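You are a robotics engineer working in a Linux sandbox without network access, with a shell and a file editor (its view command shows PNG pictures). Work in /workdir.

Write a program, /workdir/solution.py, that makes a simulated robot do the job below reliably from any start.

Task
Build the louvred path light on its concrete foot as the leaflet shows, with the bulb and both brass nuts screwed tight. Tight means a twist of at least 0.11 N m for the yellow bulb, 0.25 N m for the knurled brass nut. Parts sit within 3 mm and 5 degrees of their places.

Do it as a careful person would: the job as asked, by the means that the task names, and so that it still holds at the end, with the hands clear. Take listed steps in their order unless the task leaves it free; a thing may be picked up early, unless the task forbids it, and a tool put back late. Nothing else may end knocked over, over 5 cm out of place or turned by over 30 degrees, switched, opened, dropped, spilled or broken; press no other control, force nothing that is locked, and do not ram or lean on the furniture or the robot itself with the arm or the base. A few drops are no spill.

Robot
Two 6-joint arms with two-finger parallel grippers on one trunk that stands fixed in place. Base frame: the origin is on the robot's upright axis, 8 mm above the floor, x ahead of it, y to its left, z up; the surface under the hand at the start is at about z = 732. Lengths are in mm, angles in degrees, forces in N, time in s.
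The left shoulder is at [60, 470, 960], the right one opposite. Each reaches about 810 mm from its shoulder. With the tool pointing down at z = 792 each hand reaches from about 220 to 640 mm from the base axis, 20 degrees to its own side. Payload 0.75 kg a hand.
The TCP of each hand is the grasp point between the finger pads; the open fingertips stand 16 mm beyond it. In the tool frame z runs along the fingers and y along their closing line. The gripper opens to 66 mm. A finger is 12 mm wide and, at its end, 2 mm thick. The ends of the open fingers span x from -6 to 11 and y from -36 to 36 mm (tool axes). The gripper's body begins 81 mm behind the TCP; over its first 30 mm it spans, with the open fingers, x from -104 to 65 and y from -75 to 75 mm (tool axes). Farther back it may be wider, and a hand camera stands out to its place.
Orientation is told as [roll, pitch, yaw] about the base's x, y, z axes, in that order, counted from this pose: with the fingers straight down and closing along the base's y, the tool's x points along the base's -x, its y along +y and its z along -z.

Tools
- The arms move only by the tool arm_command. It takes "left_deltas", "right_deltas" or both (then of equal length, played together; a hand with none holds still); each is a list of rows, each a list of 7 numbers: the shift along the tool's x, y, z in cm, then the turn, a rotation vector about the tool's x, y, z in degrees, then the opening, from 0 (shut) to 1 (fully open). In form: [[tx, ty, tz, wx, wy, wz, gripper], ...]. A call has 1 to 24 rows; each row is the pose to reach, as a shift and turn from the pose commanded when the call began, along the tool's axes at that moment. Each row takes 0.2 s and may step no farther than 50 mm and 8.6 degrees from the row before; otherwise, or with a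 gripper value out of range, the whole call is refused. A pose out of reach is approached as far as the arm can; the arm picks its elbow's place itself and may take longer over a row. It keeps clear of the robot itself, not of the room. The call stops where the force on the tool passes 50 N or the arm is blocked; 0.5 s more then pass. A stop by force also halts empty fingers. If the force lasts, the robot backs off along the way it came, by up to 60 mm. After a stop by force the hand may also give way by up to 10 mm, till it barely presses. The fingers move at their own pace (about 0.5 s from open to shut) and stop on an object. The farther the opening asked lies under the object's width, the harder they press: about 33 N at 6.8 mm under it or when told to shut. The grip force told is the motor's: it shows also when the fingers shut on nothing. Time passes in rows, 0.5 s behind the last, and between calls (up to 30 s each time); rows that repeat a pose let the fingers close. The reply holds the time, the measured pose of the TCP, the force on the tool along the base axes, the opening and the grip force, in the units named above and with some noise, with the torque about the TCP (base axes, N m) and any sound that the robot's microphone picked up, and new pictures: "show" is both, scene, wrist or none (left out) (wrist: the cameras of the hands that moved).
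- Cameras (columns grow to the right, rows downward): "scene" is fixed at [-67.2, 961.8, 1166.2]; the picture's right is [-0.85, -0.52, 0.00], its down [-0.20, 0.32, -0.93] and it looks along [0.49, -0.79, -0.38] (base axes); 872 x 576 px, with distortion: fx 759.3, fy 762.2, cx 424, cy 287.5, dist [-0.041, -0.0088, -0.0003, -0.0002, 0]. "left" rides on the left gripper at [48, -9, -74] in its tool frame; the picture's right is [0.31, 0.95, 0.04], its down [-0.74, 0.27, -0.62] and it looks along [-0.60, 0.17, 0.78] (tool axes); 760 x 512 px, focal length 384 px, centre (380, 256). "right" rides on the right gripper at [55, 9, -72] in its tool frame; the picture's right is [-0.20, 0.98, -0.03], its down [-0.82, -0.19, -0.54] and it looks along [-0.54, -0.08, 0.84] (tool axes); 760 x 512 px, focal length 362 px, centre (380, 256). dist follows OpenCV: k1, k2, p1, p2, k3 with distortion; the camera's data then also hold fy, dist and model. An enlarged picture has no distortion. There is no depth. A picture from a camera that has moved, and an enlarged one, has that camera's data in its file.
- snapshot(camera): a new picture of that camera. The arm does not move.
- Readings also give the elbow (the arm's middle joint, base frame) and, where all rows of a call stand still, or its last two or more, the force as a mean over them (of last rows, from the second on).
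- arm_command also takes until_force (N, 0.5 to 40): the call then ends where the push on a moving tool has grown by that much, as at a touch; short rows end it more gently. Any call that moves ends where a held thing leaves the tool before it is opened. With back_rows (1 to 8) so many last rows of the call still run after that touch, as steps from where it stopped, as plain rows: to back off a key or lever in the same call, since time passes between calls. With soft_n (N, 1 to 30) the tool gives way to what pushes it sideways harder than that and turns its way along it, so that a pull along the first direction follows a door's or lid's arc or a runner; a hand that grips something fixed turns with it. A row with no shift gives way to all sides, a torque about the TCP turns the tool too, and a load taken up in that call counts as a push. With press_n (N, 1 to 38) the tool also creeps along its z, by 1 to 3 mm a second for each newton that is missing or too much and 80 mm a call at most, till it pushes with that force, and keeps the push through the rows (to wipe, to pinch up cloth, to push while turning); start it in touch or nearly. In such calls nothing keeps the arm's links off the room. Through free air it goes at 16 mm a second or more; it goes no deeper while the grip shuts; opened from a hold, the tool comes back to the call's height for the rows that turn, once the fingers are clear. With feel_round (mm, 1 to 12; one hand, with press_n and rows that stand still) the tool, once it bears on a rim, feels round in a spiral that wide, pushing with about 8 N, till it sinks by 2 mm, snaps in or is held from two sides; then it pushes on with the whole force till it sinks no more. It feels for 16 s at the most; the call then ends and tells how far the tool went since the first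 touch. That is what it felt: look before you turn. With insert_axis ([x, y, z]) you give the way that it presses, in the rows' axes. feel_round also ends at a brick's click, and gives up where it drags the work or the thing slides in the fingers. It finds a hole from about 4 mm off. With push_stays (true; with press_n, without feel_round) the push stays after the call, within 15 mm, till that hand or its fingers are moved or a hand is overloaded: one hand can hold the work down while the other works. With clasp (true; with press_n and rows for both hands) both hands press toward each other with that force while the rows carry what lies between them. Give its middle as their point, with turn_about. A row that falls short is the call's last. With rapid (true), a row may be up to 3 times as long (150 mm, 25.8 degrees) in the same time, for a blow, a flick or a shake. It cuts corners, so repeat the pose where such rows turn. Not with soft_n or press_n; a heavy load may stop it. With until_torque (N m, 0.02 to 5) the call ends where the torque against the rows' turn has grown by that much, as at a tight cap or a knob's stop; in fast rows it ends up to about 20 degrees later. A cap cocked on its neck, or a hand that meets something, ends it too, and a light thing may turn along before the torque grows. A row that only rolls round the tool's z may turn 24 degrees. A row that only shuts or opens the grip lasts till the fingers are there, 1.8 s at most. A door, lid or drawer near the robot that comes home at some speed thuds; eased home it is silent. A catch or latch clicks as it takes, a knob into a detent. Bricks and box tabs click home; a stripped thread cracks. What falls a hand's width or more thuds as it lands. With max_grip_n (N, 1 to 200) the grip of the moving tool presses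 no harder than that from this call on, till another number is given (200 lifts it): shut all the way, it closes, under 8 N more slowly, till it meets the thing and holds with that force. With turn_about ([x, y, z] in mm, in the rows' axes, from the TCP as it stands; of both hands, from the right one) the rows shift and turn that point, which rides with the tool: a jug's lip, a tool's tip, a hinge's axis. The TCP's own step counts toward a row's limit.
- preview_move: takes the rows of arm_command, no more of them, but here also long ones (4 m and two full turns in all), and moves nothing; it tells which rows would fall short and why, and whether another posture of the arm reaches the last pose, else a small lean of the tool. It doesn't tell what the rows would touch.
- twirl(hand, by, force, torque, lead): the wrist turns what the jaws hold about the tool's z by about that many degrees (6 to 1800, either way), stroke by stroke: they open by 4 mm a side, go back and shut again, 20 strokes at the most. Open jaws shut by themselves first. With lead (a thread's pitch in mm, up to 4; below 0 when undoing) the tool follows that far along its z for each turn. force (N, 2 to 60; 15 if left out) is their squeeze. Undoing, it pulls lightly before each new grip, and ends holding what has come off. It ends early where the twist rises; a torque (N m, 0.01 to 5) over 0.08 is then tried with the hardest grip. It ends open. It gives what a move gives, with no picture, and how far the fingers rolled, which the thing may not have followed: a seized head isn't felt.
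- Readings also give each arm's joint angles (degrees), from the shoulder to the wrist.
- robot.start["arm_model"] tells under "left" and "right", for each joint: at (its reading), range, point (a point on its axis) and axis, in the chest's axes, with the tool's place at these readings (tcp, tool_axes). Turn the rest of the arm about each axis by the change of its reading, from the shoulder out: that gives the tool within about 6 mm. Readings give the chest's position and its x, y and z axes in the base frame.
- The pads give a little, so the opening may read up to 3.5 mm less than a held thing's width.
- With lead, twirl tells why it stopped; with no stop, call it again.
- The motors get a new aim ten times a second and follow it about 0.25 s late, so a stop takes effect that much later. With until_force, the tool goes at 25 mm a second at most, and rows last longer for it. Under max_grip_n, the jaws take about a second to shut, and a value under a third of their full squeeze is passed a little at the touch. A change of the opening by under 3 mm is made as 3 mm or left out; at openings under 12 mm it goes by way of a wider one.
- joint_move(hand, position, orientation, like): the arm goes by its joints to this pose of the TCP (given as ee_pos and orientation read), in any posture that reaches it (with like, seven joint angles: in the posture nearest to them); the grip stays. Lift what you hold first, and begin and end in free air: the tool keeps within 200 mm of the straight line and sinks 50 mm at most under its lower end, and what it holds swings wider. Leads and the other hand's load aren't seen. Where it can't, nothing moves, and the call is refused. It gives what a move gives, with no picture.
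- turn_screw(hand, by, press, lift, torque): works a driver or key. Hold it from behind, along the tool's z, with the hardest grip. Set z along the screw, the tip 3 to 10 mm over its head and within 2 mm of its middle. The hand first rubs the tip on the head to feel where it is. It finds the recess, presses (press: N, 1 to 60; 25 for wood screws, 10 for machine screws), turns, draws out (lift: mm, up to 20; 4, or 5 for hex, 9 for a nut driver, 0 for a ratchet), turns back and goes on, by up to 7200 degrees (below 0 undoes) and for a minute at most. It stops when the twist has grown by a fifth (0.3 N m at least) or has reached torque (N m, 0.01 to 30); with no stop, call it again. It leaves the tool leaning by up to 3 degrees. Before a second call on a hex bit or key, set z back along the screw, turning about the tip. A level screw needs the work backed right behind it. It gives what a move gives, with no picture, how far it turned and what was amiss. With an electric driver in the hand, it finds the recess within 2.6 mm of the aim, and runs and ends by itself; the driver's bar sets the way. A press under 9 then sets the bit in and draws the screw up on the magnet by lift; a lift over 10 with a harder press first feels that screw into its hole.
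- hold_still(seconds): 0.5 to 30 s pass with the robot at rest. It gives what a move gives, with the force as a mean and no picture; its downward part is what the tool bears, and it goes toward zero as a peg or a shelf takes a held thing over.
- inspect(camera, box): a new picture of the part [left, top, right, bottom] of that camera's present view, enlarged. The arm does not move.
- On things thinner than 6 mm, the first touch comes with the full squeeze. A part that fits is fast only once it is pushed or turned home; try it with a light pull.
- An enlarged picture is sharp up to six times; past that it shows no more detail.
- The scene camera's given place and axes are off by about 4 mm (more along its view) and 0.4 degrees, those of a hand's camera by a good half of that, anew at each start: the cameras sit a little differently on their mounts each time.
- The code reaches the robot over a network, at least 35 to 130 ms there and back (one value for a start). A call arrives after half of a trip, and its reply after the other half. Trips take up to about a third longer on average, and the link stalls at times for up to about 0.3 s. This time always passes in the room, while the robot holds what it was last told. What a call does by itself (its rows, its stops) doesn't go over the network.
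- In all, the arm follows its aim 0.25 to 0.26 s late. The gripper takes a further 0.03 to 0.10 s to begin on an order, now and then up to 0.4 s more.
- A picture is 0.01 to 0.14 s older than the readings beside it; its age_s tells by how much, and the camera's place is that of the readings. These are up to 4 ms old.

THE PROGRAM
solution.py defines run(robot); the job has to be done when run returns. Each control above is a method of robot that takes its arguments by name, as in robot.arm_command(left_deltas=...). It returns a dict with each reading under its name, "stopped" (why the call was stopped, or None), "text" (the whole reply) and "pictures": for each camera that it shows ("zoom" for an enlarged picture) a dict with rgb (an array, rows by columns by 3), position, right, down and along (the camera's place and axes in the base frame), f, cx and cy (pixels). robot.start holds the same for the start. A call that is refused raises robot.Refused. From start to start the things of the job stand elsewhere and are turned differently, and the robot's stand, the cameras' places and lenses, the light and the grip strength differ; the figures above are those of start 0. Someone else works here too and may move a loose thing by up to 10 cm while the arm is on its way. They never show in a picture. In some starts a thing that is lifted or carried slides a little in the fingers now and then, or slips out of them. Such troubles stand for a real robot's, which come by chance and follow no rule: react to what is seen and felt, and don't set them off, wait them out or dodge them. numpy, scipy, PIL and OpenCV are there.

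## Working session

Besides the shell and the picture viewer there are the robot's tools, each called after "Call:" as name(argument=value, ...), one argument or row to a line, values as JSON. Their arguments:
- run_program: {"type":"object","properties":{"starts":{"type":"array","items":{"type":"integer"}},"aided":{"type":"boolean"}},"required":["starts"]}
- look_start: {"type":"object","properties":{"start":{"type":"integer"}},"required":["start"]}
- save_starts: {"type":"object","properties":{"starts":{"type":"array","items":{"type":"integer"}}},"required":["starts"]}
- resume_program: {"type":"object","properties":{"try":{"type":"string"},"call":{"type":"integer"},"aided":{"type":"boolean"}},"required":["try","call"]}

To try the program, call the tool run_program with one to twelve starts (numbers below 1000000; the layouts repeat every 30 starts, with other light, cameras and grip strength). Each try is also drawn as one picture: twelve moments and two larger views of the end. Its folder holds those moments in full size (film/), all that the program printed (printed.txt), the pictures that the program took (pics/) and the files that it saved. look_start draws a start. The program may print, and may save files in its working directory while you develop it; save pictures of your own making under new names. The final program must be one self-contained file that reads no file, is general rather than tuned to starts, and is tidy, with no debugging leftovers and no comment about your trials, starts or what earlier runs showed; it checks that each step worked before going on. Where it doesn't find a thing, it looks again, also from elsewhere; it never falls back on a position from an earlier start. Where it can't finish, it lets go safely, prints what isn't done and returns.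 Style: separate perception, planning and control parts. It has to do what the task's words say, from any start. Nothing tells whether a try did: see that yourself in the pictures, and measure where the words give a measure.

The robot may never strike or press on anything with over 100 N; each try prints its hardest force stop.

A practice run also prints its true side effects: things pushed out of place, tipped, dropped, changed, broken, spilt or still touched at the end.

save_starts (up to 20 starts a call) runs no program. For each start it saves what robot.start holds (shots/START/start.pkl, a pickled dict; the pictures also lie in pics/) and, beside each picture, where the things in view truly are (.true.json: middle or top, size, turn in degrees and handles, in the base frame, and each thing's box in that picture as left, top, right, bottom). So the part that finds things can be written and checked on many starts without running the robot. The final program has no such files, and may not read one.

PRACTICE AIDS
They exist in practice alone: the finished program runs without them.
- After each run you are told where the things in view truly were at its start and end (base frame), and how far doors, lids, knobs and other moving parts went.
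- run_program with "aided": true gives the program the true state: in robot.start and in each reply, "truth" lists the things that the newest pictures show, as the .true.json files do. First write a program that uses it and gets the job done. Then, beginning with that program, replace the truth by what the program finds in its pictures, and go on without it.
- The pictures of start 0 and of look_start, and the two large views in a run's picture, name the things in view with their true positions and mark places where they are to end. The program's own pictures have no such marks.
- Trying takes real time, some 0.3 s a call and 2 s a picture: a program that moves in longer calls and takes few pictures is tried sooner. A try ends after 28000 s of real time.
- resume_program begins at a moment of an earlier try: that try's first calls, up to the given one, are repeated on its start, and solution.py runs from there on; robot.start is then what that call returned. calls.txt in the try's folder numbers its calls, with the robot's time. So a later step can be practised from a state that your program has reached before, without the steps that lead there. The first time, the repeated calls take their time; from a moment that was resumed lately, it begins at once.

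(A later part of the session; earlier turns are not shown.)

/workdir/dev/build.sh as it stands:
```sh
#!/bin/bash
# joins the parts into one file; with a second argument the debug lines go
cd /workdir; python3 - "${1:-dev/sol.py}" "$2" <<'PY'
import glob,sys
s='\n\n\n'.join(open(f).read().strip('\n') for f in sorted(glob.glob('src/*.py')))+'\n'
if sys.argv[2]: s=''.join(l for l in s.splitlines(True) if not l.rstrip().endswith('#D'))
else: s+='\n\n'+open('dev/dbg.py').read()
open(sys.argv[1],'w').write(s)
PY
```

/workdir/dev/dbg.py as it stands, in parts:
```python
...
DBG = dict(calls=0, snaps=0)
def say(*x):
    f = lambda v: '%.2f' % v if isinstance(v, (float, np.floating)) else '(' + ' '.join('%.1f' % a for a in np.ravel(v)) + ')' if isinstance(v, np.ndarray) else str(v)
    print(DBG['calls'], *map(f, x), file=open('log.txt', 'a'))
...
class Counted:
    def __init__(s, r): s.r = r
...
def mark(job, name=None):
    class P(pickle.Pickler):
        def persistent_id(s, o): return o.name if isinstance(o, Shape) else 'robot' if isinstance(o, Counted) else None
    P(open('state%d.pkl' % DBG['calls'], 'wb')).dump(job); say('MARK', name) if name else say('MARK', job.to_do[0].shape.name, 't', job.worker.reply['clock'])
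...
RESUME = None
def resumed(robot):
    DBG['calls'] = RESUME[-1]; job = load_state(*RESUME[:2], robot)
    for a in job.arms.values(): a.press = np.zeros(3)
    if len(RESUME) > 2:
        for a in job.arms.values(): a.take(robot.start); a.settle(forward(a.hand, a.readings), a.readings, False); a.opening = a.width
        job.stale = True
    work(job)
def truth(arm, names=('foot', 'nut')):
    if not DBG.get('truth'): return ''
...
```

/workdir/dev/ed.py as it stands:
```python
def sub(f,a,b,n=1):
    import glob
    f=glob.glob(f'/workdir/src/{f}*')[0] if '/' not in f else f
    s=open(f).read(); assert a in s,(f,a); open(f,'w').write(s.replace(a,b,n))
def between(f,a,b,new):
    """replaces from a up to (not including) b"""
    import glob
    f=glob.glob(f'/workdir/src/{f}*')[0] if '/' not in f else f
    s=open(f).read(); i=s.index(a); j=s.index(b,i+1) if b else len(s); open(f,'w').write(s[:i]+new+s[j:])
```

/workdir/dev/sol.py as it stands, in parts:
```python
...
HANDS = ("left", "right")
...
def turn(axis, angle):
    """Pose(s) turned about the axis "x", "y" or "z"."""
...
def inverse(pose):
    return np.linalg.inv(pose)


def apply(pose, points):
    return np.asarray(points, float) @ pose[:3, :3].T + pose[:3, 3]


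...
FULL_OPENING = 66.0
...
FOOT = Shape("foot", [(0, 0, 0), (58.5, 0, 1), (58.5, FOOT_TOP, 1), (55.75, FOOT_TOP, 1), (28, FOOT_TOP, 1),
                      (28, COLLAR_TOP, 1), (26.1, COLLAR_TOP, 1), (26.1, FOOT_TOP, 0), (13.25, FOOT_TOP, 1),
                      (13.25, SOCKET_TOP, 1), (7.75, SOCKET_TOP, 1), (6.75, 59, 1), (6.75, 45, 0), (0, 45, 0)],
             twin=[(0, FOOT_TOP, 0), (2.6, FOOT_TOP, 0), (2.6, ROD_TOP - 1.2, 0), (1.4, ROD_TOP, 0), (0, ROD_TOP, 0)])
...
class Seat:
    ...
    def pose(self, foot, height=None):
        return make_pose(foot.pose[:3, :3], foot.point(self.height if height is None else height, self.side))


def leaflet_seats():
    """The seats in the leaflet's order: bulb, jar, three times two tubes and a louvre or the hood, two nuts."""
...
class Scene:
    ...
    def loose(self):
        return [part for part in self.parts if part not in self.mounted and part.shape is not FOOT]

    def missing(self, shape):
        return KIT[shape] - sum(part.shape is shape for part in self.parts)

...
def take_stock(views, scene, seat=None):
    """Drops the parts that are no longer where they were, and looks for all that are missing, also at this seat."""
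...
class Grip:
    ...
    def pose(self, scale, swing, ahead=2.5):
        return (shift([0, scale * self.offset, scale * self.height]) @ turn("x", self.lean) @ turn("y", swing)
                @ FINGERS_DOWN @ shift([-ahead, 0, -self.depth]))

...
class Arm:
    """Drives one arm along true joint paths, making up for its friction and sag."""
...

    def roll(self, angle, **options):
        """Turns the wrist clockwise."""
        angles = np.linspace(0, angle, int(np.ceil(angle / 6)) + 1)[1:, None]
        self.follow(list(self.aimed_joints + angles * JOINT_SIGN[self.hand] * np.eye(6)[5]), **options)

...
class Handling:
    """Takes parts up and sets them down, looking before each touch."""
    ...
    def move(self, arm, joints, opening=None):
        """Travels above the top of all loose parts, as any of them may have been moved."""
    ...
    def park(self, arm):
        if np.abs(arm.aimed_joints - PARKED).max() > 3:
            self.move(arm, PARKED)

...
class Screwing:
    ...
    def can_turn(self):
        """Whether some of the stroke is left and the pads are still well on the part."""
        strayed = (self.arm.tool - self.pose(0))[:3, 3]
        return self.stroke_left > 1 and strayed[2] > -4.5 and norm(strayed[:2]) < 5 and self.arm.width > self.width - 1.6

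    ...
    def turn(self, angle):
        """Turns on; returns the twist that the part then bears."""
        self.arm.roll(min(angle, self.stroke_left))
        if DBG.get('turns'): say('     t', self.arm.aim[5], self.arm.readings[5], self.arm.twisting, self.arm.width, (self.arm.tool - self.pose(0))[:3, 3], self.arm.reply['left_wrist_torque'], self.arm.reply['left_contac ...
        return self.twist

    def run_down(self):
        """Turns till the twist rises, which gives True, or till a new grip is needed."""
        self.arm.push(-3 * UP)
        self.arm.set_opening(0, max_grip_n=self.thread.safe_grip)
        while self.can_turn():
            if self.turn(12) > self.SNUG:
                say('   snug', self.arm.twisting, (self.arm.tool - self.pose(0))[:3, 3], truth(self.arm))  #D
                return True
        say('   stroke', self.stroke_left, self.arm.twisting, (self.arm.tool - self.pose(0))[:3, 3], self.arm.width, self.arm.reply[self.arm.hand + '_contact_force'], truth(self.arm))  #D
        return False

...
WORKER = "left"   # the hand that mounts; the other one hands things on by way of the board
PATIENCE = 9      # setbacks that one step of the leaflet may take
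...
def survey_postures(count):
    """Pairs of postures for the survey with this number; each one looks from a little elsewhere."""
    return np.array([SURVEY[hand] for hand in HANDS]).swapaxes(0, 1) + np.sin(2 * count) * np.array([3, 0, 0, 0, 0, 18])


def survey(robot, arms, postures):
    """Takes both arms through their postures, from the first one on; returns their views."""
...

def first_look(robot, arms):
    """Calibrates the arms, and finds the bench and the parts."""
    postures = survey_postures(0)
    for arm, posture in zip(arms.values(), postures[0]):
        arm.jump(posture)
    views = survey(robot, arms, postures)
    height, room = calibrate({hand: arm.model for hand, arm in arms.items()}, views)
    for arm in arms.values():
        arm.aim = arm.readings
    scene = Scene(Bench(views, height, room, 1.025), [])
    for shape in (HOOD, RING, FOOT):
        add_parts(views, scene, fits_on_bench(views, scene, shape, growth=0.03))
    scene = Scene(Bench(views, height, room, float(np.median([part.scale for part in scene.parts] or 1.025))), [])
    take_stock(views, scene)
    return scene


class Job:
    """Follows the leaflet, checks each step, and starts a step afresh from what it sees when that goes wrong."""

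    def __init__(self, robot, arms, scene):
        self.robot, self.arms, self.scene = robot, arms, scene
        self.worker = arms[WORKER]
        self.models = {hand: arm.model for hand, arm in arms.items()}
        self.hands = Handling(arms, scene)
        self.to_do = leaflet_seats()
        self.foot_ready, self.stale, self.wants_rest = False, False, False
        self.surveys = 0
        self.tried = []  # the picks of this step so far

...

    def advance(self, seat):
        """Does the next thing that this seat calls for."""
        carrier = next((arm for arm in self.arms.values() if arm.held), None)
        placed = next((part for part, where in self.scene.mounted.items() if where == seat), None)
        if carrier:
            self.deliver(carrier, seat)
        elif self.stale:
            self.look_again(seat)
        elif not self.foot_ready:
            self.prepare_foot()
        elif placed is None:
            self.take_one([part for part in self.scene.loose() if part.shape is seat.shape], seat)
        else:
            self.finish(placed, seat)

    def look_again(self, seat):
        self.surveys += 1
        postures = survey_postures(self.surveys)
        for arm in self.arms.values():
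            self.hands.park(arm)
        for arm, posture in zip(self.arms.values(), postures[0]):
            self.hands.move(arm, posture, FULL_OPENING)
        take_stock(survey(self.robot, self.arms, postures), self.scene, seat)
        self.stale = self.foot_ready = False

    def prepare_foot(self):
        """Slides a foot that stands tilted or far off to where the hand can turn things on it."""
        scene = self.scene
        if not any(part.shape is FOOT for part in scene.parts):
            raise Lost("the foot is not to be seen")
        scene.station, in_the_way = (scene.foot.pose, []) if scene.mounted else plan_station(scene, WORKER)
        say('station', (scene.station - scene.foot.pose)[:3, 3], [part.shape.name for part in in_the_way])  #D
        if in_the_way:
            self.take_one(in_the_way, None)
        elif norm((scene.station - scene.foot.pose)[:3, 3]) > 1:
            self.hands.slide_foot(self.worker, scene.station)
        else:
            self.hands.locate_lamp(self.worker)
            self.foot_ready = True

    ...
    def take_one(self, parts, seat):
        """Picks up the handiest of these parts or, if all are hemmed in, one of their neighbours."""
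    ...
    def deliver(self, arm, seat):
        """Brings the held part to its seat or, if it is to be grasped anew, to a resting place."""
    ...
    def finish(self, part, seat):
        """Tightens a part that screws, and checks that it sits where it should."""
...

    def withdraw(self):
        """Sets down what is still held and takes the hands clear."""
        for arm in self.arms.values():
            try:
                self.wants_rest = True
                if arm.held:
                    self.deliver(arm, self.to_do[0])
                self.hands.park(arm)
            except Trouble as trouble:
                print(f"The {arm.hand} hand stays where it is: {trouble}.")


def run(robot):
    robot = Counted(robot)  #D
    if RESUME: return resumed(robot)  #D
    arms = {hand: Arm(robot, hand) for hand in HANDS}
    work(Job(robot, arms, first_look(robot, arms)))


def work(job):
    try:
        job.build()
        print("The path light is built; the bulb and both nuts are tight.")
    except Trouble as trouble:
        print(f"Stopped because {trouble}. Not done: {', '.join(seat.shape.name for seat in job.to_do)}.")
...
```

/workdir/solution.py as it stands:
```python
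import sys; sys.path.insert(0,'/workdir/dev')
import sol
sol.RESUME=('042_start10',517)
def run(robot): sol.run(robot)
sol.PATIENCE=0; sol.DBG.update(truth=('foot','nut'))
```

Call:
resume_program(
  try="042_start10",
  call=517,
  aided=true,
)

```text
start 10: the program ran to its end; ended at 1600 s after 1007 calls; force stops 0; side effects: none; picture: runs/049_start10/film.png
truly, at the start (base frame, mm): concrete lamp foot middle [481.0, 217.0, 812.0], turned -105.0 degrees; tinted lamp jar middle [491.0, 336.0, 787.0], turned 59.0 degrees; white spacer tube middle [568.0, 302.0, 758.0], turned -20.0 degrees; white spacer tube middle [404.0, 0.0, 758.0], turned -61.0 degrees; green louvre ring middle [337.0, 533.0, 748.0], turned -161.0 degrees; white spacer tube middle [395.0, -32.0, 758.0], turned -146.0 degrees; white spacer tube middle [312.0, -56.0, 747.0], turned 35.0 degrees; green louvre ring middle [603.0, 438.0, 752.0], turned 98.0 degrees; white spacer tube middle [371.0, -16.0, 758.0], turned -87.0 degrees; white spacer tube middle [346.0, -139.0, 747.0], turned -163.0 degrees; black lamp hood middle [566.0, -3.0, 766.0], turned 13.0 degrees; yellow bulb middle [323.0, 317.0, 761.0], turned -166.0 degrees; knurled brass nut middle [541.0, -115.0, 751.0], turned -148.0 degrees; knurled brass nut middle [435.0, -91.0, 751.0], turned 159.0 degrees; path light board middle [470.0, 200.0, 744.0], turned -88.0 degrees
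truly, at the end (base frame, mm): concrete lamp foot middle [456.0, 215.0, 812.0], turned -114.0 degrees; white spacer tube middle [440.0, 176.0, 795.0], turned 75.0 degrees; green louvre ring middle [456.0, 215.0, 834.0], turned 66.0 degrees; white spacer tube middle [440.0, 176.0, 856.0], turned 12.0 degrees; green louvre ring middle [457.0, 215.0, 803.0], turned 65.0 degrees; white spacer tube middle [439.0, 176.0, 825.0], turned -7.0 degrees; black lamp hood middle [457.0, 214.0, 878.0], turned 66.0 degrees; knurled brass nut middle [473.0, 254.0, 880.0], turned 120.0 degrees; knurled brass nut middle [439.0, 176.0, 880.0], turned -41.0 degrees; black lamp holder middle [620.0, 661.0, 761.0], turned -40.0 degrees; path light board middle [469.0, 201.0, 744.0], turned -88.0 degrees
Stopped because stopped in row 1 (left hand): the held thing left the tool; the commanded pose is now the measured one. Not done: nut.
```

```bash
cd /workdir; cut -c1-200 runs/049_start10/log.txt | grep -v '   at \|stroke\|load\|look\|closed\|lifted\|grasped' | sed 's/, 812\]//; s/, 88.\]//g; s/ 0\./ ./g; s/-0\./-./g; s/(0\./(./g' | awk '$1>780'
```

```text
791    see (.1 .0 -.7) .75 132.35
794    grip 0 (.0 .3 1.1) (-.4 .3 15.0) 20.00 foot[476, 217/-108/0 nut[463, 177/19/0
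824    see (-.1 .2 -.7) .77 131.60
827    grip 0 (.1 .6 .0) (.3 -.4 14.4) 20.00 foot[476, 217/-109/0 nut[462, 177/111/0
857    see (.2 .1 -.3) .77 131.34
860    grip 0 (-.1 -.0 -.3) (-.5 -.5 13.6) 20.00 foot[476, 217/-109/0 nut[463, 177/-164/0
877    snug .12 (-.5 .7 -1.7) foot[476, 217/-109/0 nut[462, 177/25/0
917   tight? 30 .24 41 .23 .23 .22 .27 .23 .23 .23 .21 .04 .05 (1.6 2.9 -2.8) foot[474, 217/-111/0 nut[459, 177/-16/0
922    see (-3.5 .3 -1.2) .52 130.12 #8 #9
926    grip 1 (.5 -.2 -.4) (.3 .0 13.6) 19.60 foot[474, 215/-110/0 nut[460, 176/-15/0
955   tight? 45 .27 30 .17 .19 .17 .26 .28 .27 .25 .25 .21 .19 (1.4 4.0 -4.6) foot[472, 215/-112/0 nut[456, 176/-19/0
960    see (-3.4 -.4 -1.4) .61 128.66
963    grip 0 (.0 .3 -.1) (-.3 -.2 14.1) 20.00 foot[472, 215/-112/0 nut[456, 176/-19/0
1002   tight? 20 .29 40 .27 .25 .27 .28 .28 .30 .27 .28 .26 .22 (.5 1.9 -2.1) foot[471, 215/-115/0 nut[453, 176/-38/0
1007    see (-2.7 -.5 1.3) .75 129.95
1010    grip 0 (.3 .3 -.9) (.3 -.2 13.2) 19.60 foot[471, 215/-114/0 nut[453, 176/-38/0
1051   tight? 35 .30 42 .10 .18 .26 .29 .31 .31 .29 .28 .28 .28 (.2 2.3 -4.3) foot[469, 215/-117/0 nut[450, 177/-43/0
1056    see (-2.9 -1.4 .2) .56 130.17
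1063    grip 4 (-.1 .3 -.6) (-.2 .0 13.5) 19.20 foot[469, 213/-116/0 nut[451, 175/-42/0
1071   tight? 60 .26 9 .00 .25 .11 .26 .21 .31 .23 (-2.7 2.5 -4.7) foot[468, 215/-119/0 nut[447, 178/-47/0
1076 station (.0 .0 .0) []
1082   foot (6.8 -.7 .1) (.4 .2 -15.6) .58 .51 .67 #10 #11
1083   seat nut (-.2 .4 -.2) .81 .79 #12
1083 MARK nut t 1150.10
1083 take nut (542.6 -114.7 751.4) 3.41 right False
1113 take nut (358.3 18.3 751.2) .49 left True
1133   rod 12 (-1.4 1.0 -.4) .81 #20 #21
1139   reached 137.86 134.50
1143 MARK screw
1144   seat nut (-.3 2.1 .5) .41 .72 #23
1156    see (1.0 -.6 -.8) .78 137.06
1163    grip 4 (.8 -.5 -1.4) (2.0 -1.0 11.6) 20.00 foot[469, 216/-121/0 nut[491, 252/-92/0 nut[447, 179/-49/0
1193    see (-.7 1.4 -.8) .79 136.19
1196    grip 0 (-.0 .2 .1) (-.0 .1 14.1) 20.00 foot[469, 217/-121/0 nut[491, 254/-8/0 nut[447, 181/-49/0
1226    see (-1.0 .8 -1.0) .76 135.19
1229    grip 0 (-.3 .2 .2) (-.3 -.1 14.6) 20.00 foot[468, 218/-120/0 nut[490, 255/85/0 nut[447, 181/-48/0
1259    see (-.5 .9 -.8) .78 134.38
1263    grip 1 (-.2 .2 1.0) (-.4 .3 15.0) 20.00 foot[468, 219/-120/0 nut[489, 255/166/0 nut[447, 182/-48/0
1293    see (-.1 .1 -.1) .80 134.26
1296    grip 0 (.0 -.8 -.8) (.5 -.9 12.7) 19.20 foot[467, 219/-120/0 nut[489, 256/-107/0 nut[446, 182/-47/0
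1326    see (-.7 .3 -1.3) .76 132.97
1330    grip 1 (-.5 .2 -.1) (-.8 .1 13.6) 20.00 foot[467, 219/-120/0 nut[489, 256/-22/0 nut[446, 182/-47/0
1360    see (-.4 .5 -.7) .75 132.21
1364    grip 1 (-.2 -.3 .2) (-.2 -.3 14.2) 20.00 foot[467, 219/-120/0 nut[488, 256/61/0 nut[446, 182/-47/0
1394    see (-.9 .7 -.2) .78 132.03
1399    grip 2 (-.1 .2 .2) (.0 -.0 14.2) 20.00 foot[467, 220/-119/0 nut[487, 257/155/0 nut[446, 182/-47/0
1429    see (-1.2 .8 -.7) .75 131.28
1432    grip 0 (-.1 -.2 .8) (-.1 -.3 15.2) 20.00 foot[466, 220/-118/0 nut[486, 258/-123/0 nut[445, 183/-46/0
1462    see (-.9 .6 -.6) .77 130.71
1468    grip 3 (-.5 -.7 .2) (-.6 -.3 14.1) 19.20 foot[465, 221/-118/0 nut[485, 258/-37/0 nut[445, 183/-45/0
1487    snug .26 (.0 .7 -.7) foot[465, 220/-118/0 nut[485, 258/124/0 nut[445, 183/-45/0
1515   tight? 30 .28 29 .24 .25 .25 .29 .25 .30 .29 .23 .27 .24 (1.5 4.8 -2.0) foot[462, 220/-117/0 nut[481, 258/117/0 nut[443, 182/-44/0
1516   !! stopped in row 1 (left hand): the held thing left the tool; the commanded pose is now the measured one
1521 TROUBLE stopped in row 1 (left hand): the held thing left the tool; the commanded pose is now the measured one
```

```bash
cd /workdir && cat src/d_finding.py
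```

```text
# =====================================================================================
# Perception: finding the parts and the bench
# =====================================================================================

CONVINCING = {FOOT: 0.42, HOOD: 0.42, RING: 0.45, BULB: 0.4, JAR: 0.36, TUBE: 0.38, NUT: 0.38, ROD_END: 0.3}


def log_colours(view):
    """Red, green and blue on a log scale, with the grey of the fingers as white balance."""
    logs = np.log(view.levels[0].astype(np.float32) + 8)
    grey = np.median(np.vstack([logs[~view.clear][::50], np.zeros(3, np.float32)]), 0)
    return cv2.split(logs - (grey - grey.mean()))


def darkness(red, green, blue):
    return -(red + green + blue) / 3


def paleness(red, green, blue):
    return -2 * np.minimum(np.hypot(red - green, green - blue), 0.3)


def whiteness(red, green, blue):
    return paleness(red, green, blue) + 0.5 * (blue - np.median(blue[::8, ::8]))


def yellowness(red, green, blue):
    return np.maximum(np.minimum(red, green) - blue, 0.35) / 2


def woodiness(red, green, blue):
    return np.clip((red - green) / 0.15, -1, 1) * (green - blue > 0.08)


def edginess(red, green, blue):
    lines = blur(np.abs(blur(green, 0.7) - blur(green, 2.0)), 0.8)
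    return lines / (lines + 0.04)


def cue_volume(views, cue, chart, heights, known=()):
    """The views' mean cue over the chart at each height, leaving out what the known parts cover."""
    total = np.zeros((len(heights), *chart.shape, 2), np.float32)
    for view in views:
        seen = view.clear.astype(np.uint8)
        for part in known:
            if (apply(inverse(view.pose), part.centre)[2]) > part.size:
                cv2.fillConvexPoly(seen, cv2.convexHull(view.project(part.skin).astype(np.int32)), 0)
        seen = cv2.erode(seen, None, iterations=2)
        image = np.dstack([cue(*log_colours(view)) * seen, seen]).astype(np.float32)
        for layer, height in zip(total, heights):
            layer += chart.warp(view, image, height)
    return total[..., 0] / (total[..., 1] + 0.5)


def peaks(layer, spacing, count):
    """Cells of the highest local maxima."""
    cells = np.argwhere((layer == ndimage.maximum_filter(layer, spacing)) & (layer > 0))
    return cells[np.argsort(-layer[tuple(cells.T)])[:count]]


def find_board(views, height, scale):
    """The pose of the board's top, with its long side along y."""
    chart = Chart(1)
    wood = cue_volume(views, woodiness, chart, [height])[0]

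    def best_at(angle):
        frame = shift(np.r_[chart.CORNER + chart.EXTENT / 2, height]) @ turn("z", angle) @ shift([-400, -600, 0])
        onto = (shift(np.r_[-chart.CORNER, 0]) @ frame)[np.ix_([1, 0], [1, 0, 3])]
        squared = cv2.warpAffine(wood, onto, (1200, 800), flags=cv2.WARP_INVERSE_MAP)
        cover = cv2.blur(squared, tuple(int(n * scale / 2) * 2 + 1 for n in BOARD_SIZE[1::-1]))
        return cover.max(), angle, frame @ shift([*np.unravel_index(cover.argmax(), cover.shape), 0])

    rough = max(map(best_at, np.arange(-60, 61, 3)))[1]
    return max(map(best_at, rough + np.arange(-3, 3, 0.2)))[2]


def find_leaflet(points, table):
    """The slanted leaflet among the room's points: a pose at its lower edge (z is its normal), and its width."""
    points = points[(points[:, 2] > table + 15) & (points[:, 0] > 520) & (points[:, 0] < 1100) & (points[:, 1] < 560)]
    a, b, c = points[np.random.default_rng(0).integers(len(points), size=(3, 600))]
    normals = unit(np.cross(b - a, c - a))
    close = (np.abs(((points - a[:, None]) * normals[:, None]).sum(2)) < 3) & (norm(normals[:, :2]) > 0.5)[:, None]
    sheet = points[close[close.sum(1).argmax()]]
    normal = np.linalg.svd(sheet - sheet.mean(0))[2][2]
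    normal *= np.sign(normal[2])
    pose = pose_along(normal, sheet.mean(0), UP)
    low, high = np.percentile(apply(inverse(pose), sheet)[:, 1], [1, 99])
    width = max(high - low + 30, 830 - (high - low))
    return pose @ shift([(table - pose[2, 3]) / pose[2, 0], (low + high) / 2, 0]), width


class Bench:
    """What stays put: the table, the board with its pegs, the leaflet and the things around."""

    def __init__(self, views, height, room, scale):
        self.scale, self.top, self.table = scale, height, height - scale * BOARD_SIZE[2]
        self.board = find_board(views, height, scale)
        self.half = scale * BOARD_SIZE[:2] / 2
        self.fixtures = [Part(shape, self.board @ shift([scale * x, scale * y, 0]), scale)
                         for shape, x, y in BOARD_FIXTURES]
        self.leaflet, width = find_leaflet(room, self.table)
        sheet = apply(self.leaflet, lattice(np.arange(0, 320, 8), np.arange(-width / 2, width / 2, 8), [0]))
        rim = np.vstack([lattice(np.linspace(-1, 1, 100), [-1, 1], [0]), lattice([-1, 1], np.linspace(-1, 1, 220), [0])])
        clutter = room[(room[:, 2] > height + 25) & (self.inset(room) < -60) & (room[:, 0] > 300)]
        self.points = np.vstack([sheet, apply(self.board, rim * np.r_[self.half, 0]), clutter]
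                                + [fixture.skin for fixture in self.fixtures])

    def inset(self, points):
        """How far the points lie inside the board's edge."""
        return (self.half - np.abs((points[..., :2] - self.board[:2, 3]) @ self.board[:2, :2])).min(-1)

    def ground(self, points):
        return np.where(self.inset(points) > -1, self.top, self.table)


@dataclass
class Scene:
    """What is known of the work: the bench, all parts, and the seat of each that is mounted."""
    bench: Bench
    parts: list
    mounted: dict = field(default_factory=dict)
    station: np.ndarray = None  # where the foot is to stand

    @property
    def foot(self):
        return next(part for part in self.parts if part.shape is FOOT)

    def loose(self):
        return [part for part in self.parts if part not in self.mounted and part.shape is not FOOT]

    def missing(self, shape):
        return KIT[shape] - sum(part.shape is shape for part in self.parts)

    def besides(self, part):
        return [other for other in self.parts if other is not part]

    def screens(self, part, unless=()):
        """The parts that may hide this one."""
        return [other for other in self.besides(part)
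                if other.shape is not JAR and other not in unless and norm(other.centre - part.centre) < 220]

    def lamp(self):
        """The foot with its plates and what is above them as riders, and the parts that may hide them."""
        foot, plates, crown = self.foot, [], []
        for part in sorted(self.mounted, key=lambda part: self.mounted[part].height):
            if part.shape.has_twins:
                plates, crown = plates + [part], []
            elif part.shape in (TUBE, NUT):
                crown.append(part)
        riders = tuple(part.at(inverse(foot.pose) @ part.pose) for part in plates + crown)
        return replace(foot, riders=riders), self.screens(foot, plates + crown)

    def move_lamp(self, motion):
        for part in (self.foot, *self.mounted):
            part.pose = motion @ part.pose

    def points(self, without=None):
        return np.vstack([self.bench.points] + [part.skin for part in self.besides(without)])


FAIR_AGREEMENT = 0.4
LAMP_AGREEMENT = 0.2
ON_BOARD = (6, 6, 0.7, 0.5, 0.5, 8)
KIT = {HOOD: 1, RING: 2, FOOT: 1, BULB: 1, JAR: 1, NUT: 2, TUBE: 6}
CUES = {HOOD: darkness, RING: darkness, FOOT: paleness, BULB: yellowness, JAR: edginess, NUT: yellowness, TUBE: whiteness}


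def stances(shape, scale, tilts, step):
    """Poses of a part that rests at these tilts, turned all round, from the ground below its middle."""
    middle = GLOBE_HEIGHT if shape is BULB else shape.height / 2
    poses = []
    for tilt in tilts:
        tipped = turn("y", tilt) @ shift(-UP * scale * middle)
        tipped = raised(tipped, -apply(tipped, scale * shape.skin)[:, 2].min())
        poses.extend(turn("z", np.arange(0, 360, step) if tilt % 180 else [0]) @ tipped)
    return poses


def template(shape):
    """Points at which a part shows its cue, and points around it at which it does not."""
    if shape is JAR:
        rims = shape.corners[shape.corners[:, 12] > 0, :3][::2]
        return rims, rims * [1.2, 1.2, 1]
    reach = 4 + shape.radius / 4
    points = np.random.default_rng(0).uniform([-shape.radius - reach] * 2 + [-reach],
                                              [shape.radius + reach] * 2 + [shape.height + reach], (9000, 3))
    distance = shape.distance(points)
    return points[(distance < 0) & (distance > -5)][:100], points[(distance > 3) & (distance < reach + 2)][:200]


def likely_places(views, bench, shape, known, count):
    """Places on the bench above which the part's colour or rims show best, standing or lying."""
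    chart, scale, (on, off) = Chart(2), bench.scale, template(shape)
    pitch = 2 if shape is JAR else 4
    heights = np.arange(bench.table, bench.top + scale * min(shape.height, JAR.height) + 8, pitch)
    volume = np.pad(cue_volume(views, CUES[shape], chart, heights, known), ((0, 0), (50, 50), (50, 50)), "edge")
    floor = chart.points(bench.ground(chart.points(0)))
    within = (bench.inset(floor) > -190) & ((floor - bench.leaflet[:3, 3]) @ bench.leaflet[:3, 2] > 0)

    def mean_cue(points, ground):
        points = points[(points[:, 2] > -1) & (points[:, 2] + ground < heights[-1])]
        cells = np.rint((points + UP * (ground - bench.table)) / [2, 2, pitch]).astype(int) + [50, 50, 0]
        return sum(volume[k, i:i + chart.shape[0], j:j + chart.shape[1]] for i, j, k in cells) / len(cells)

    def score(pose):
        layers = [mean_cue(apply(pose, scale * on), ground) - mean_cue(apply(pose, scale * off), ground)
                  for ground in (bench.top, bench.table)]
        return np.where(floor[..., 2] == bench.top, *layers) * within

    places = []
    for tilt in (0,) if shape.has_twins else (0, 90):
        scores = np.max([score(pose) for pose in stances(shape, scale, [tilt], 8 if shape is JAR else 45)], 0)
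        found = floor[tuple(peaks(scores, int(shape.radius) + 5, count).T)]
        places += [place for place in found if all(norm(place - other) > 7 for other in places)]
    return places


def nearest_views(views, part, count=8):
    seeing = [view for view in views if view.shows(view.project(part.skin[::10])).mean() > 0.6]
    return sorted(seeing, key=lambda view: norm(view.eye - part.centre))[:count]


def judged(part, views, others, spread):
    """How well the views bear out a part once it is fitted to them, and the fitted part."""
    part = fit_outline(find_neck(part, views, others) if part.shape is BULB else part, views,
                       (3, 3, 2, 1.4, 1, 1)[2 * (part.shape.radius < 15):], others, spread)
    in_sight = np.mean([visible_share(part, view, others) for view in views] or 0)
    return agreement(part, views, others) * min(in_sight / 0.7, 1), part


def fit_near(place, shape, views, scene, growth):
    """The part that fits best near a place, however it rests there, as judged."""
    bench = scene.bench
    upright = Part(shape, make_pose(bench.board[:3, :3], place), bench.scale)
    views, others = nearest_views(views, upright), scene.screens(upright)
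    grounds = np.unique(bench.ground(place + (upright.size + 8) * circle(8))) - place[2]
    if shape.has_twins:
        poses, search = stances(shape, bench.scale, (0, 5.5, 9.5), 45), (36, 3)
    else:
        tilts = (0, 90, 72) if shape is BULB else (0, 90, 180) if len(grounds) == 1 else (0, 90, 180, 30, 60)
        poses, search = stances(shape, bench.scale, tilts, 8 if shape is JAR else 16), (9, 1.5)
    part = best_shift([upright.at(raised(upright.pose, ground) @ pose) for ground in grounds for pose in poses],
                      views[:5], *search, others)
    return judged(part, views, others, (5, 5, 2, 8, 8, 10, growth))


def fits_on_bench(views, scene, shape, growth=1e-5):
    return [fit_near(place, shape, views, scene, growth)
            for place in likely_places(views, scene.bench, shape, scene.parts, 2 * KIT[shape] + 6)]


def fits_at_lamp(views, scene, shape):
    """Judged fits of a part that has fallen on the lamp or against it, in any pose."""
    foot, views = scene.foot, nearest_views(views, scene.foot, 10)
    model = Part(shape, shift(-UP * foot.scale * shape.height / 2), foot.scale)
    step, reach = 2.2 + shape.radius / 22, 60 + shape.radius
    across = np.arange(-reach, reach, step)
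    spots = apply(foot.pose, lattice(across, across, np.arange(5, ROD_TOP + 25, step)))
    gaps = np.min([part.distance(spots) for part in (foot, *scene.mounted)], 0)
    spots = spots[(gaps < min(model.size, 45)) & (gaps > (shape.radius / 2 if shape.radius < 20 else -np.inf))]
    axes = sphere(int(40 + 3 * model.size))
    found = []
    for axis in axes[axes[:, 2] > (0.4 if shape.has_twins else -2 if shape in (BULB, JAR) else -0.1)]:
        trial = model.at(pose_along(axis, foot.centre) @ model.pose)
        scores = scan(trial, views[:6], shift(spots - foot.centre), step)
        found += [(scores[i], trial.at(shift(spots[i] - foot.centre) @ trial.pose)) for i in np.argsort(-scores)[:4]]
    trials = []
    for _, trial in sorted(found, key=lambda option: -option[0]):
        if len(trials) < 16 and is_apart(trial, scene.parts, 2 * step) and all(
                norm(trial.centre - other.centre) > 2 * step for other in trials):
            trials.append(trial)
    return [judged(fit_outline(trial, views, (1.5 * step, step, step), scene.screens(trial)), views,
                   scene.screens(trial), (5, 5, 5, 10, 10, 10, 1e-5)) for trial in trials]


def is_apart(part, others, overlap=3.0):
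    return all(other.distance(part.skin).min() > -overlap and norm(other.centre - part.centre) > 9 for other in others)


def add_parts(views, scene, fits):
    """Adds the best of some fits to the scene, as far as parts of their shape are missing."""
    DBG['found'] = fits  #D
    say('found', *[f'{p.shape.name}{p.centre.round()}{p.axis[2]:.1f}:{a:.2f}' for a, p in sorted(fits, key=lambda f: -f[0])[:scene.missing(fits[0][1].shape) + 1]]) if fits else 0  #D
    for backing, part in sorted(fits, key=lambda option: -option[0]):
        if backing > FAIR_AGREEMENT and scene.missing(part.shape) > 0 and is_apart(part, scene.parts):
            scene.parts.append(find_spin(part, nearest_views(views, part), scene.screens(part))
                               if part.shape.has_twins else part)


def find_lamp(views, scene, reach):
    """Moves the foot and all on it to where the views show them, within the reach; False if they do not."""
    start, spread = scene.foot.pose, (*ON_BOARD, 1e-5)

    def move_to(seen):
        scene.move_lamp(seen.pose @ inverse(scene.foot.pose))
        return scene.lamp()

    lamp, others = scene.lamp()
    lamp, others = move_to(best_shift([lamp], views, reach, 2.5, others if reach < 40 else ()))
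    lamp, others = move_to(fit_outline(lamp, views, (3, 2, 1), others, spread))
    if support(lamp, views, others, telltales_only=True) < 0.45:
        lamp, others = move_to(find_spin(lamp, views, others))
    move_to(fit_outline(lamp, views, (2, 1, 0.6, 0.6), others, spread))
    lamp, others = scene.lamp()
    say('  foot', (lamp.pose - start)[:3, 3], rotation_vector(lamp.pose @ inverse(start)), support(lamp, views, others), agreement(lamp, views, others), support(lamp, views, others, telltales_only=True), *[snap(v, [lamp, *others]) for v in views[:2]])  #D
    if agreement(lamp, views, others) > LAMP_AGREEMENT:
        return True
    scene.move_lamp(start @ inverse(lamp.pose))
    return False


def take_stock(views, scene, seat=None):
    """Drops the parts that are no longer where they were, and looks for all that are missing, also at this seat."""
    def seen_again(part):
        near, others = nearest_views(views, part), scene.screens(part)
        seen = fit_outline(part, near, (2, 1.4, 1), others, (2, 2, 1, 3, 3, 5, 1e-5))
        say('   still', part.shape.name, seen.centre - part.centre, agreement(seen, near, others))  #D
        return agreement(seen, near, others), seen

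    for part in scene.loose() + [part for part in scene.parts if part.shape is FOOT and not scene.mounted]:
        if seen_again(part)[0] < FAIR_AGREEMENT:
            scene.parts.remove(part)
    if scene.mounted and find_lamp(nearest_views(views, scene.foot, 4), scene, 110) and seat not in scene.mounted.values():
        trials = [Part(seat.shape, seat.pose(scene.foot, height), scene.bench.scale)
                  for height in np.arange(seat.height, seat.entry + 1, 3)]
        backing, fallen = max(map(seen_again, trials), key=lambda option: option[0])
        if backing > FAIR_AGREEMENT:
            scene.parts = [part for part in scene.parts if part.shape is not seat.shape or norm(part.centre - fallen.centre) > 9]
            scene.parts.append(fallen)
            scene.mounted[fallen] = seat
    for shape in KIT:
        if scene.missing(shape) > 0:
            add_parts(views, scene, fits_on_bench(views, scene, shape))
    for shape in KIT:
        if scene.missing(shape) > 0 and not scene.missing(FOOT):
            add_parts(views, scene, fits_at_lamp(views, scene, shape))
```

```bash
cd /workdir && python3 - <<'E'
import sys; sys.path.insert(0,'dev')
from ed import *
between('h_', '        strayed = (self.arm.tool - self.pose(0))', '    @property\n    def twist', '''        across, along, down = apply(inverse(self.arm.tool), self.pose(0)[:3, 3]) * [1, 1, -1]
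        on_part = abs(across) < 3 and abs(along) < 5 and down < 4.5 and self.arm.width > self.width - 1.6
        return on_part and self.stroke_left > 1

''')
sub('h_', 'self.turn(12)', 'self.turn(16)')
sub('g_', 'np.ceil(angle / 6)', 'np.ceil(angle / 8)')
sub('g_', '''    def roll(self, angle, **options):''', '''    def roll(self, angle):''')
sub('g_', '''np.eye(6)[5]), **options)''', '''np.eye(6)[5]))''')
sub('i_', '''def first_look(robot, arms):
    """Calibrates the arms, and finds the bench and the parts."""
    postures = survey_postures(0)
''', '''def first_look(robot, arms, postures):
    """Calibrates the arms, and finds the bench and the parts."""
''')
between('i_', '    def __init__(self, robot, arms, scene):', '    def advance', '''    def __init__(self, robot):
        self.robot, self.arms = robot, {hand: Arm(robot, hand) for hand in HANDS}
        self.worker = self.arms[WORKER]
        self.models = {hand: arm.model for hand, arm in self.arms.items()}
        self.scene = self.hands = None
        self.to_do = leaflet_seats()
        self.foot_ready, self.stale, self.wants_rest = False, True, False
        self.surveys = 0
        self.tried = []  # the picks of this step so far

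    def build(self):
        while self.to_do:
            seat, setbacks = self.to_do[0], 0
            self.tried = []
            while seat in self.to_do:
                if not self.tried and not self.stale and DBG.get('marked') != seat: DBG['marked'] = seat; mark(self)  #D
                try:
                    self.advance(seat)
                except Exception as trouble:
                    say('TROUBLE', trouble if isinstance(trouble, Trouble) else __import__('traceback').format_exc())  #D
                    self.stale |= isinstance(trouble, Lost) or not isinstance(trouble, Trouble)
                    setbacks += 1
                    if setbacks > PATIENCE or len(self.tried) > 2 * PATIENCE:
                        raise

''')
between('i_', '        placed = next((part', '    def prepare_foot', '''        if carrier:
            self.deliver(carrier, seat)
        elif self.stale:
            self.look_round(seat)
        elif not self.foot_ready:
            self.prepare_foot()
        elif placed := [part for part, where in self.scene.mounted.items() if where == seat]:
            self.finish(placed[0], seat)
        else:
            self.take_one([part for part in self.scene.loose() if part.shape is seat.shape], seat)

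    def look_round(self, seat):
        postures = survey_postures(self.surveys)
        self.surveys += 1
        if self.scene is None:
            self.scene = first_look(self.robot, self.arms, postures)
            self.hands = Handling(self.arms, self.scene)
        else:
            for arm in self.arms.values():
                self.hands.park(arm)
            for arm, posture in zip(self.arms.values(), postures[0]):
                self.hands.move(arm, posture, FULL_OPENING)
            take_stock(survey(self.robot, self.arms, postures), self.scene, seat)
        self.stale = self.foot_ready = False

''')
sub('i_', '''        if not any(part.shape is FOOT for part in scene.parts):''', '''        if scene.missing(FOOT):''')
between('i_', '    def withdraw(self):', '', '''    def withdraw(self):
        """Sets down what is still held and takes the hands clear."""
        self.wants_rest = True
        for arm in sorted(self.arms.values(), key=lambda arm: not arm.held) if self.scene else ():
            try:
                if arm.held:
                    self.deliver(arm, self.to_do[0])
                self.hands.park(arm)
            except Exception as trouble:
                print(f"The {arm.hand} hand stays where it is: {trouble}.")


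def run(robot):
    robot = Counted(robot)  #D
    job = Job(robot) if not RESUME else resumed(robot)  #D
    if 0:  #D
     pass  #D
    try:
        job.build()
        print("The path light is built; the bulb and both nuts are tight.")
    except Exception as trouble:
        print(f"Stopped because {trouble}. Not done: {', '.join(seat.shape.name for seat in job.to_do)}.")
    job.withdraw()
''')
sub('i_', '''    robot = Counted(robot)  #D
    job = Job(robot) if not RESUME else resumed(robot)  #D
    if 0:  #D
     pass  #D
''', '''    robot = Counted(robot); Job = resumed if RESUME else globals()['Job']  #D
    job = Job(robot)
''')
sub('dev/dbg.py', '''    work(job)
''', '''    job.to_do = job.to_do[:DBG.get('steps')]
    return job
''')
E
dev/build.sh solution.py; python3 -c "import solution"
```

```text
(no output)
```

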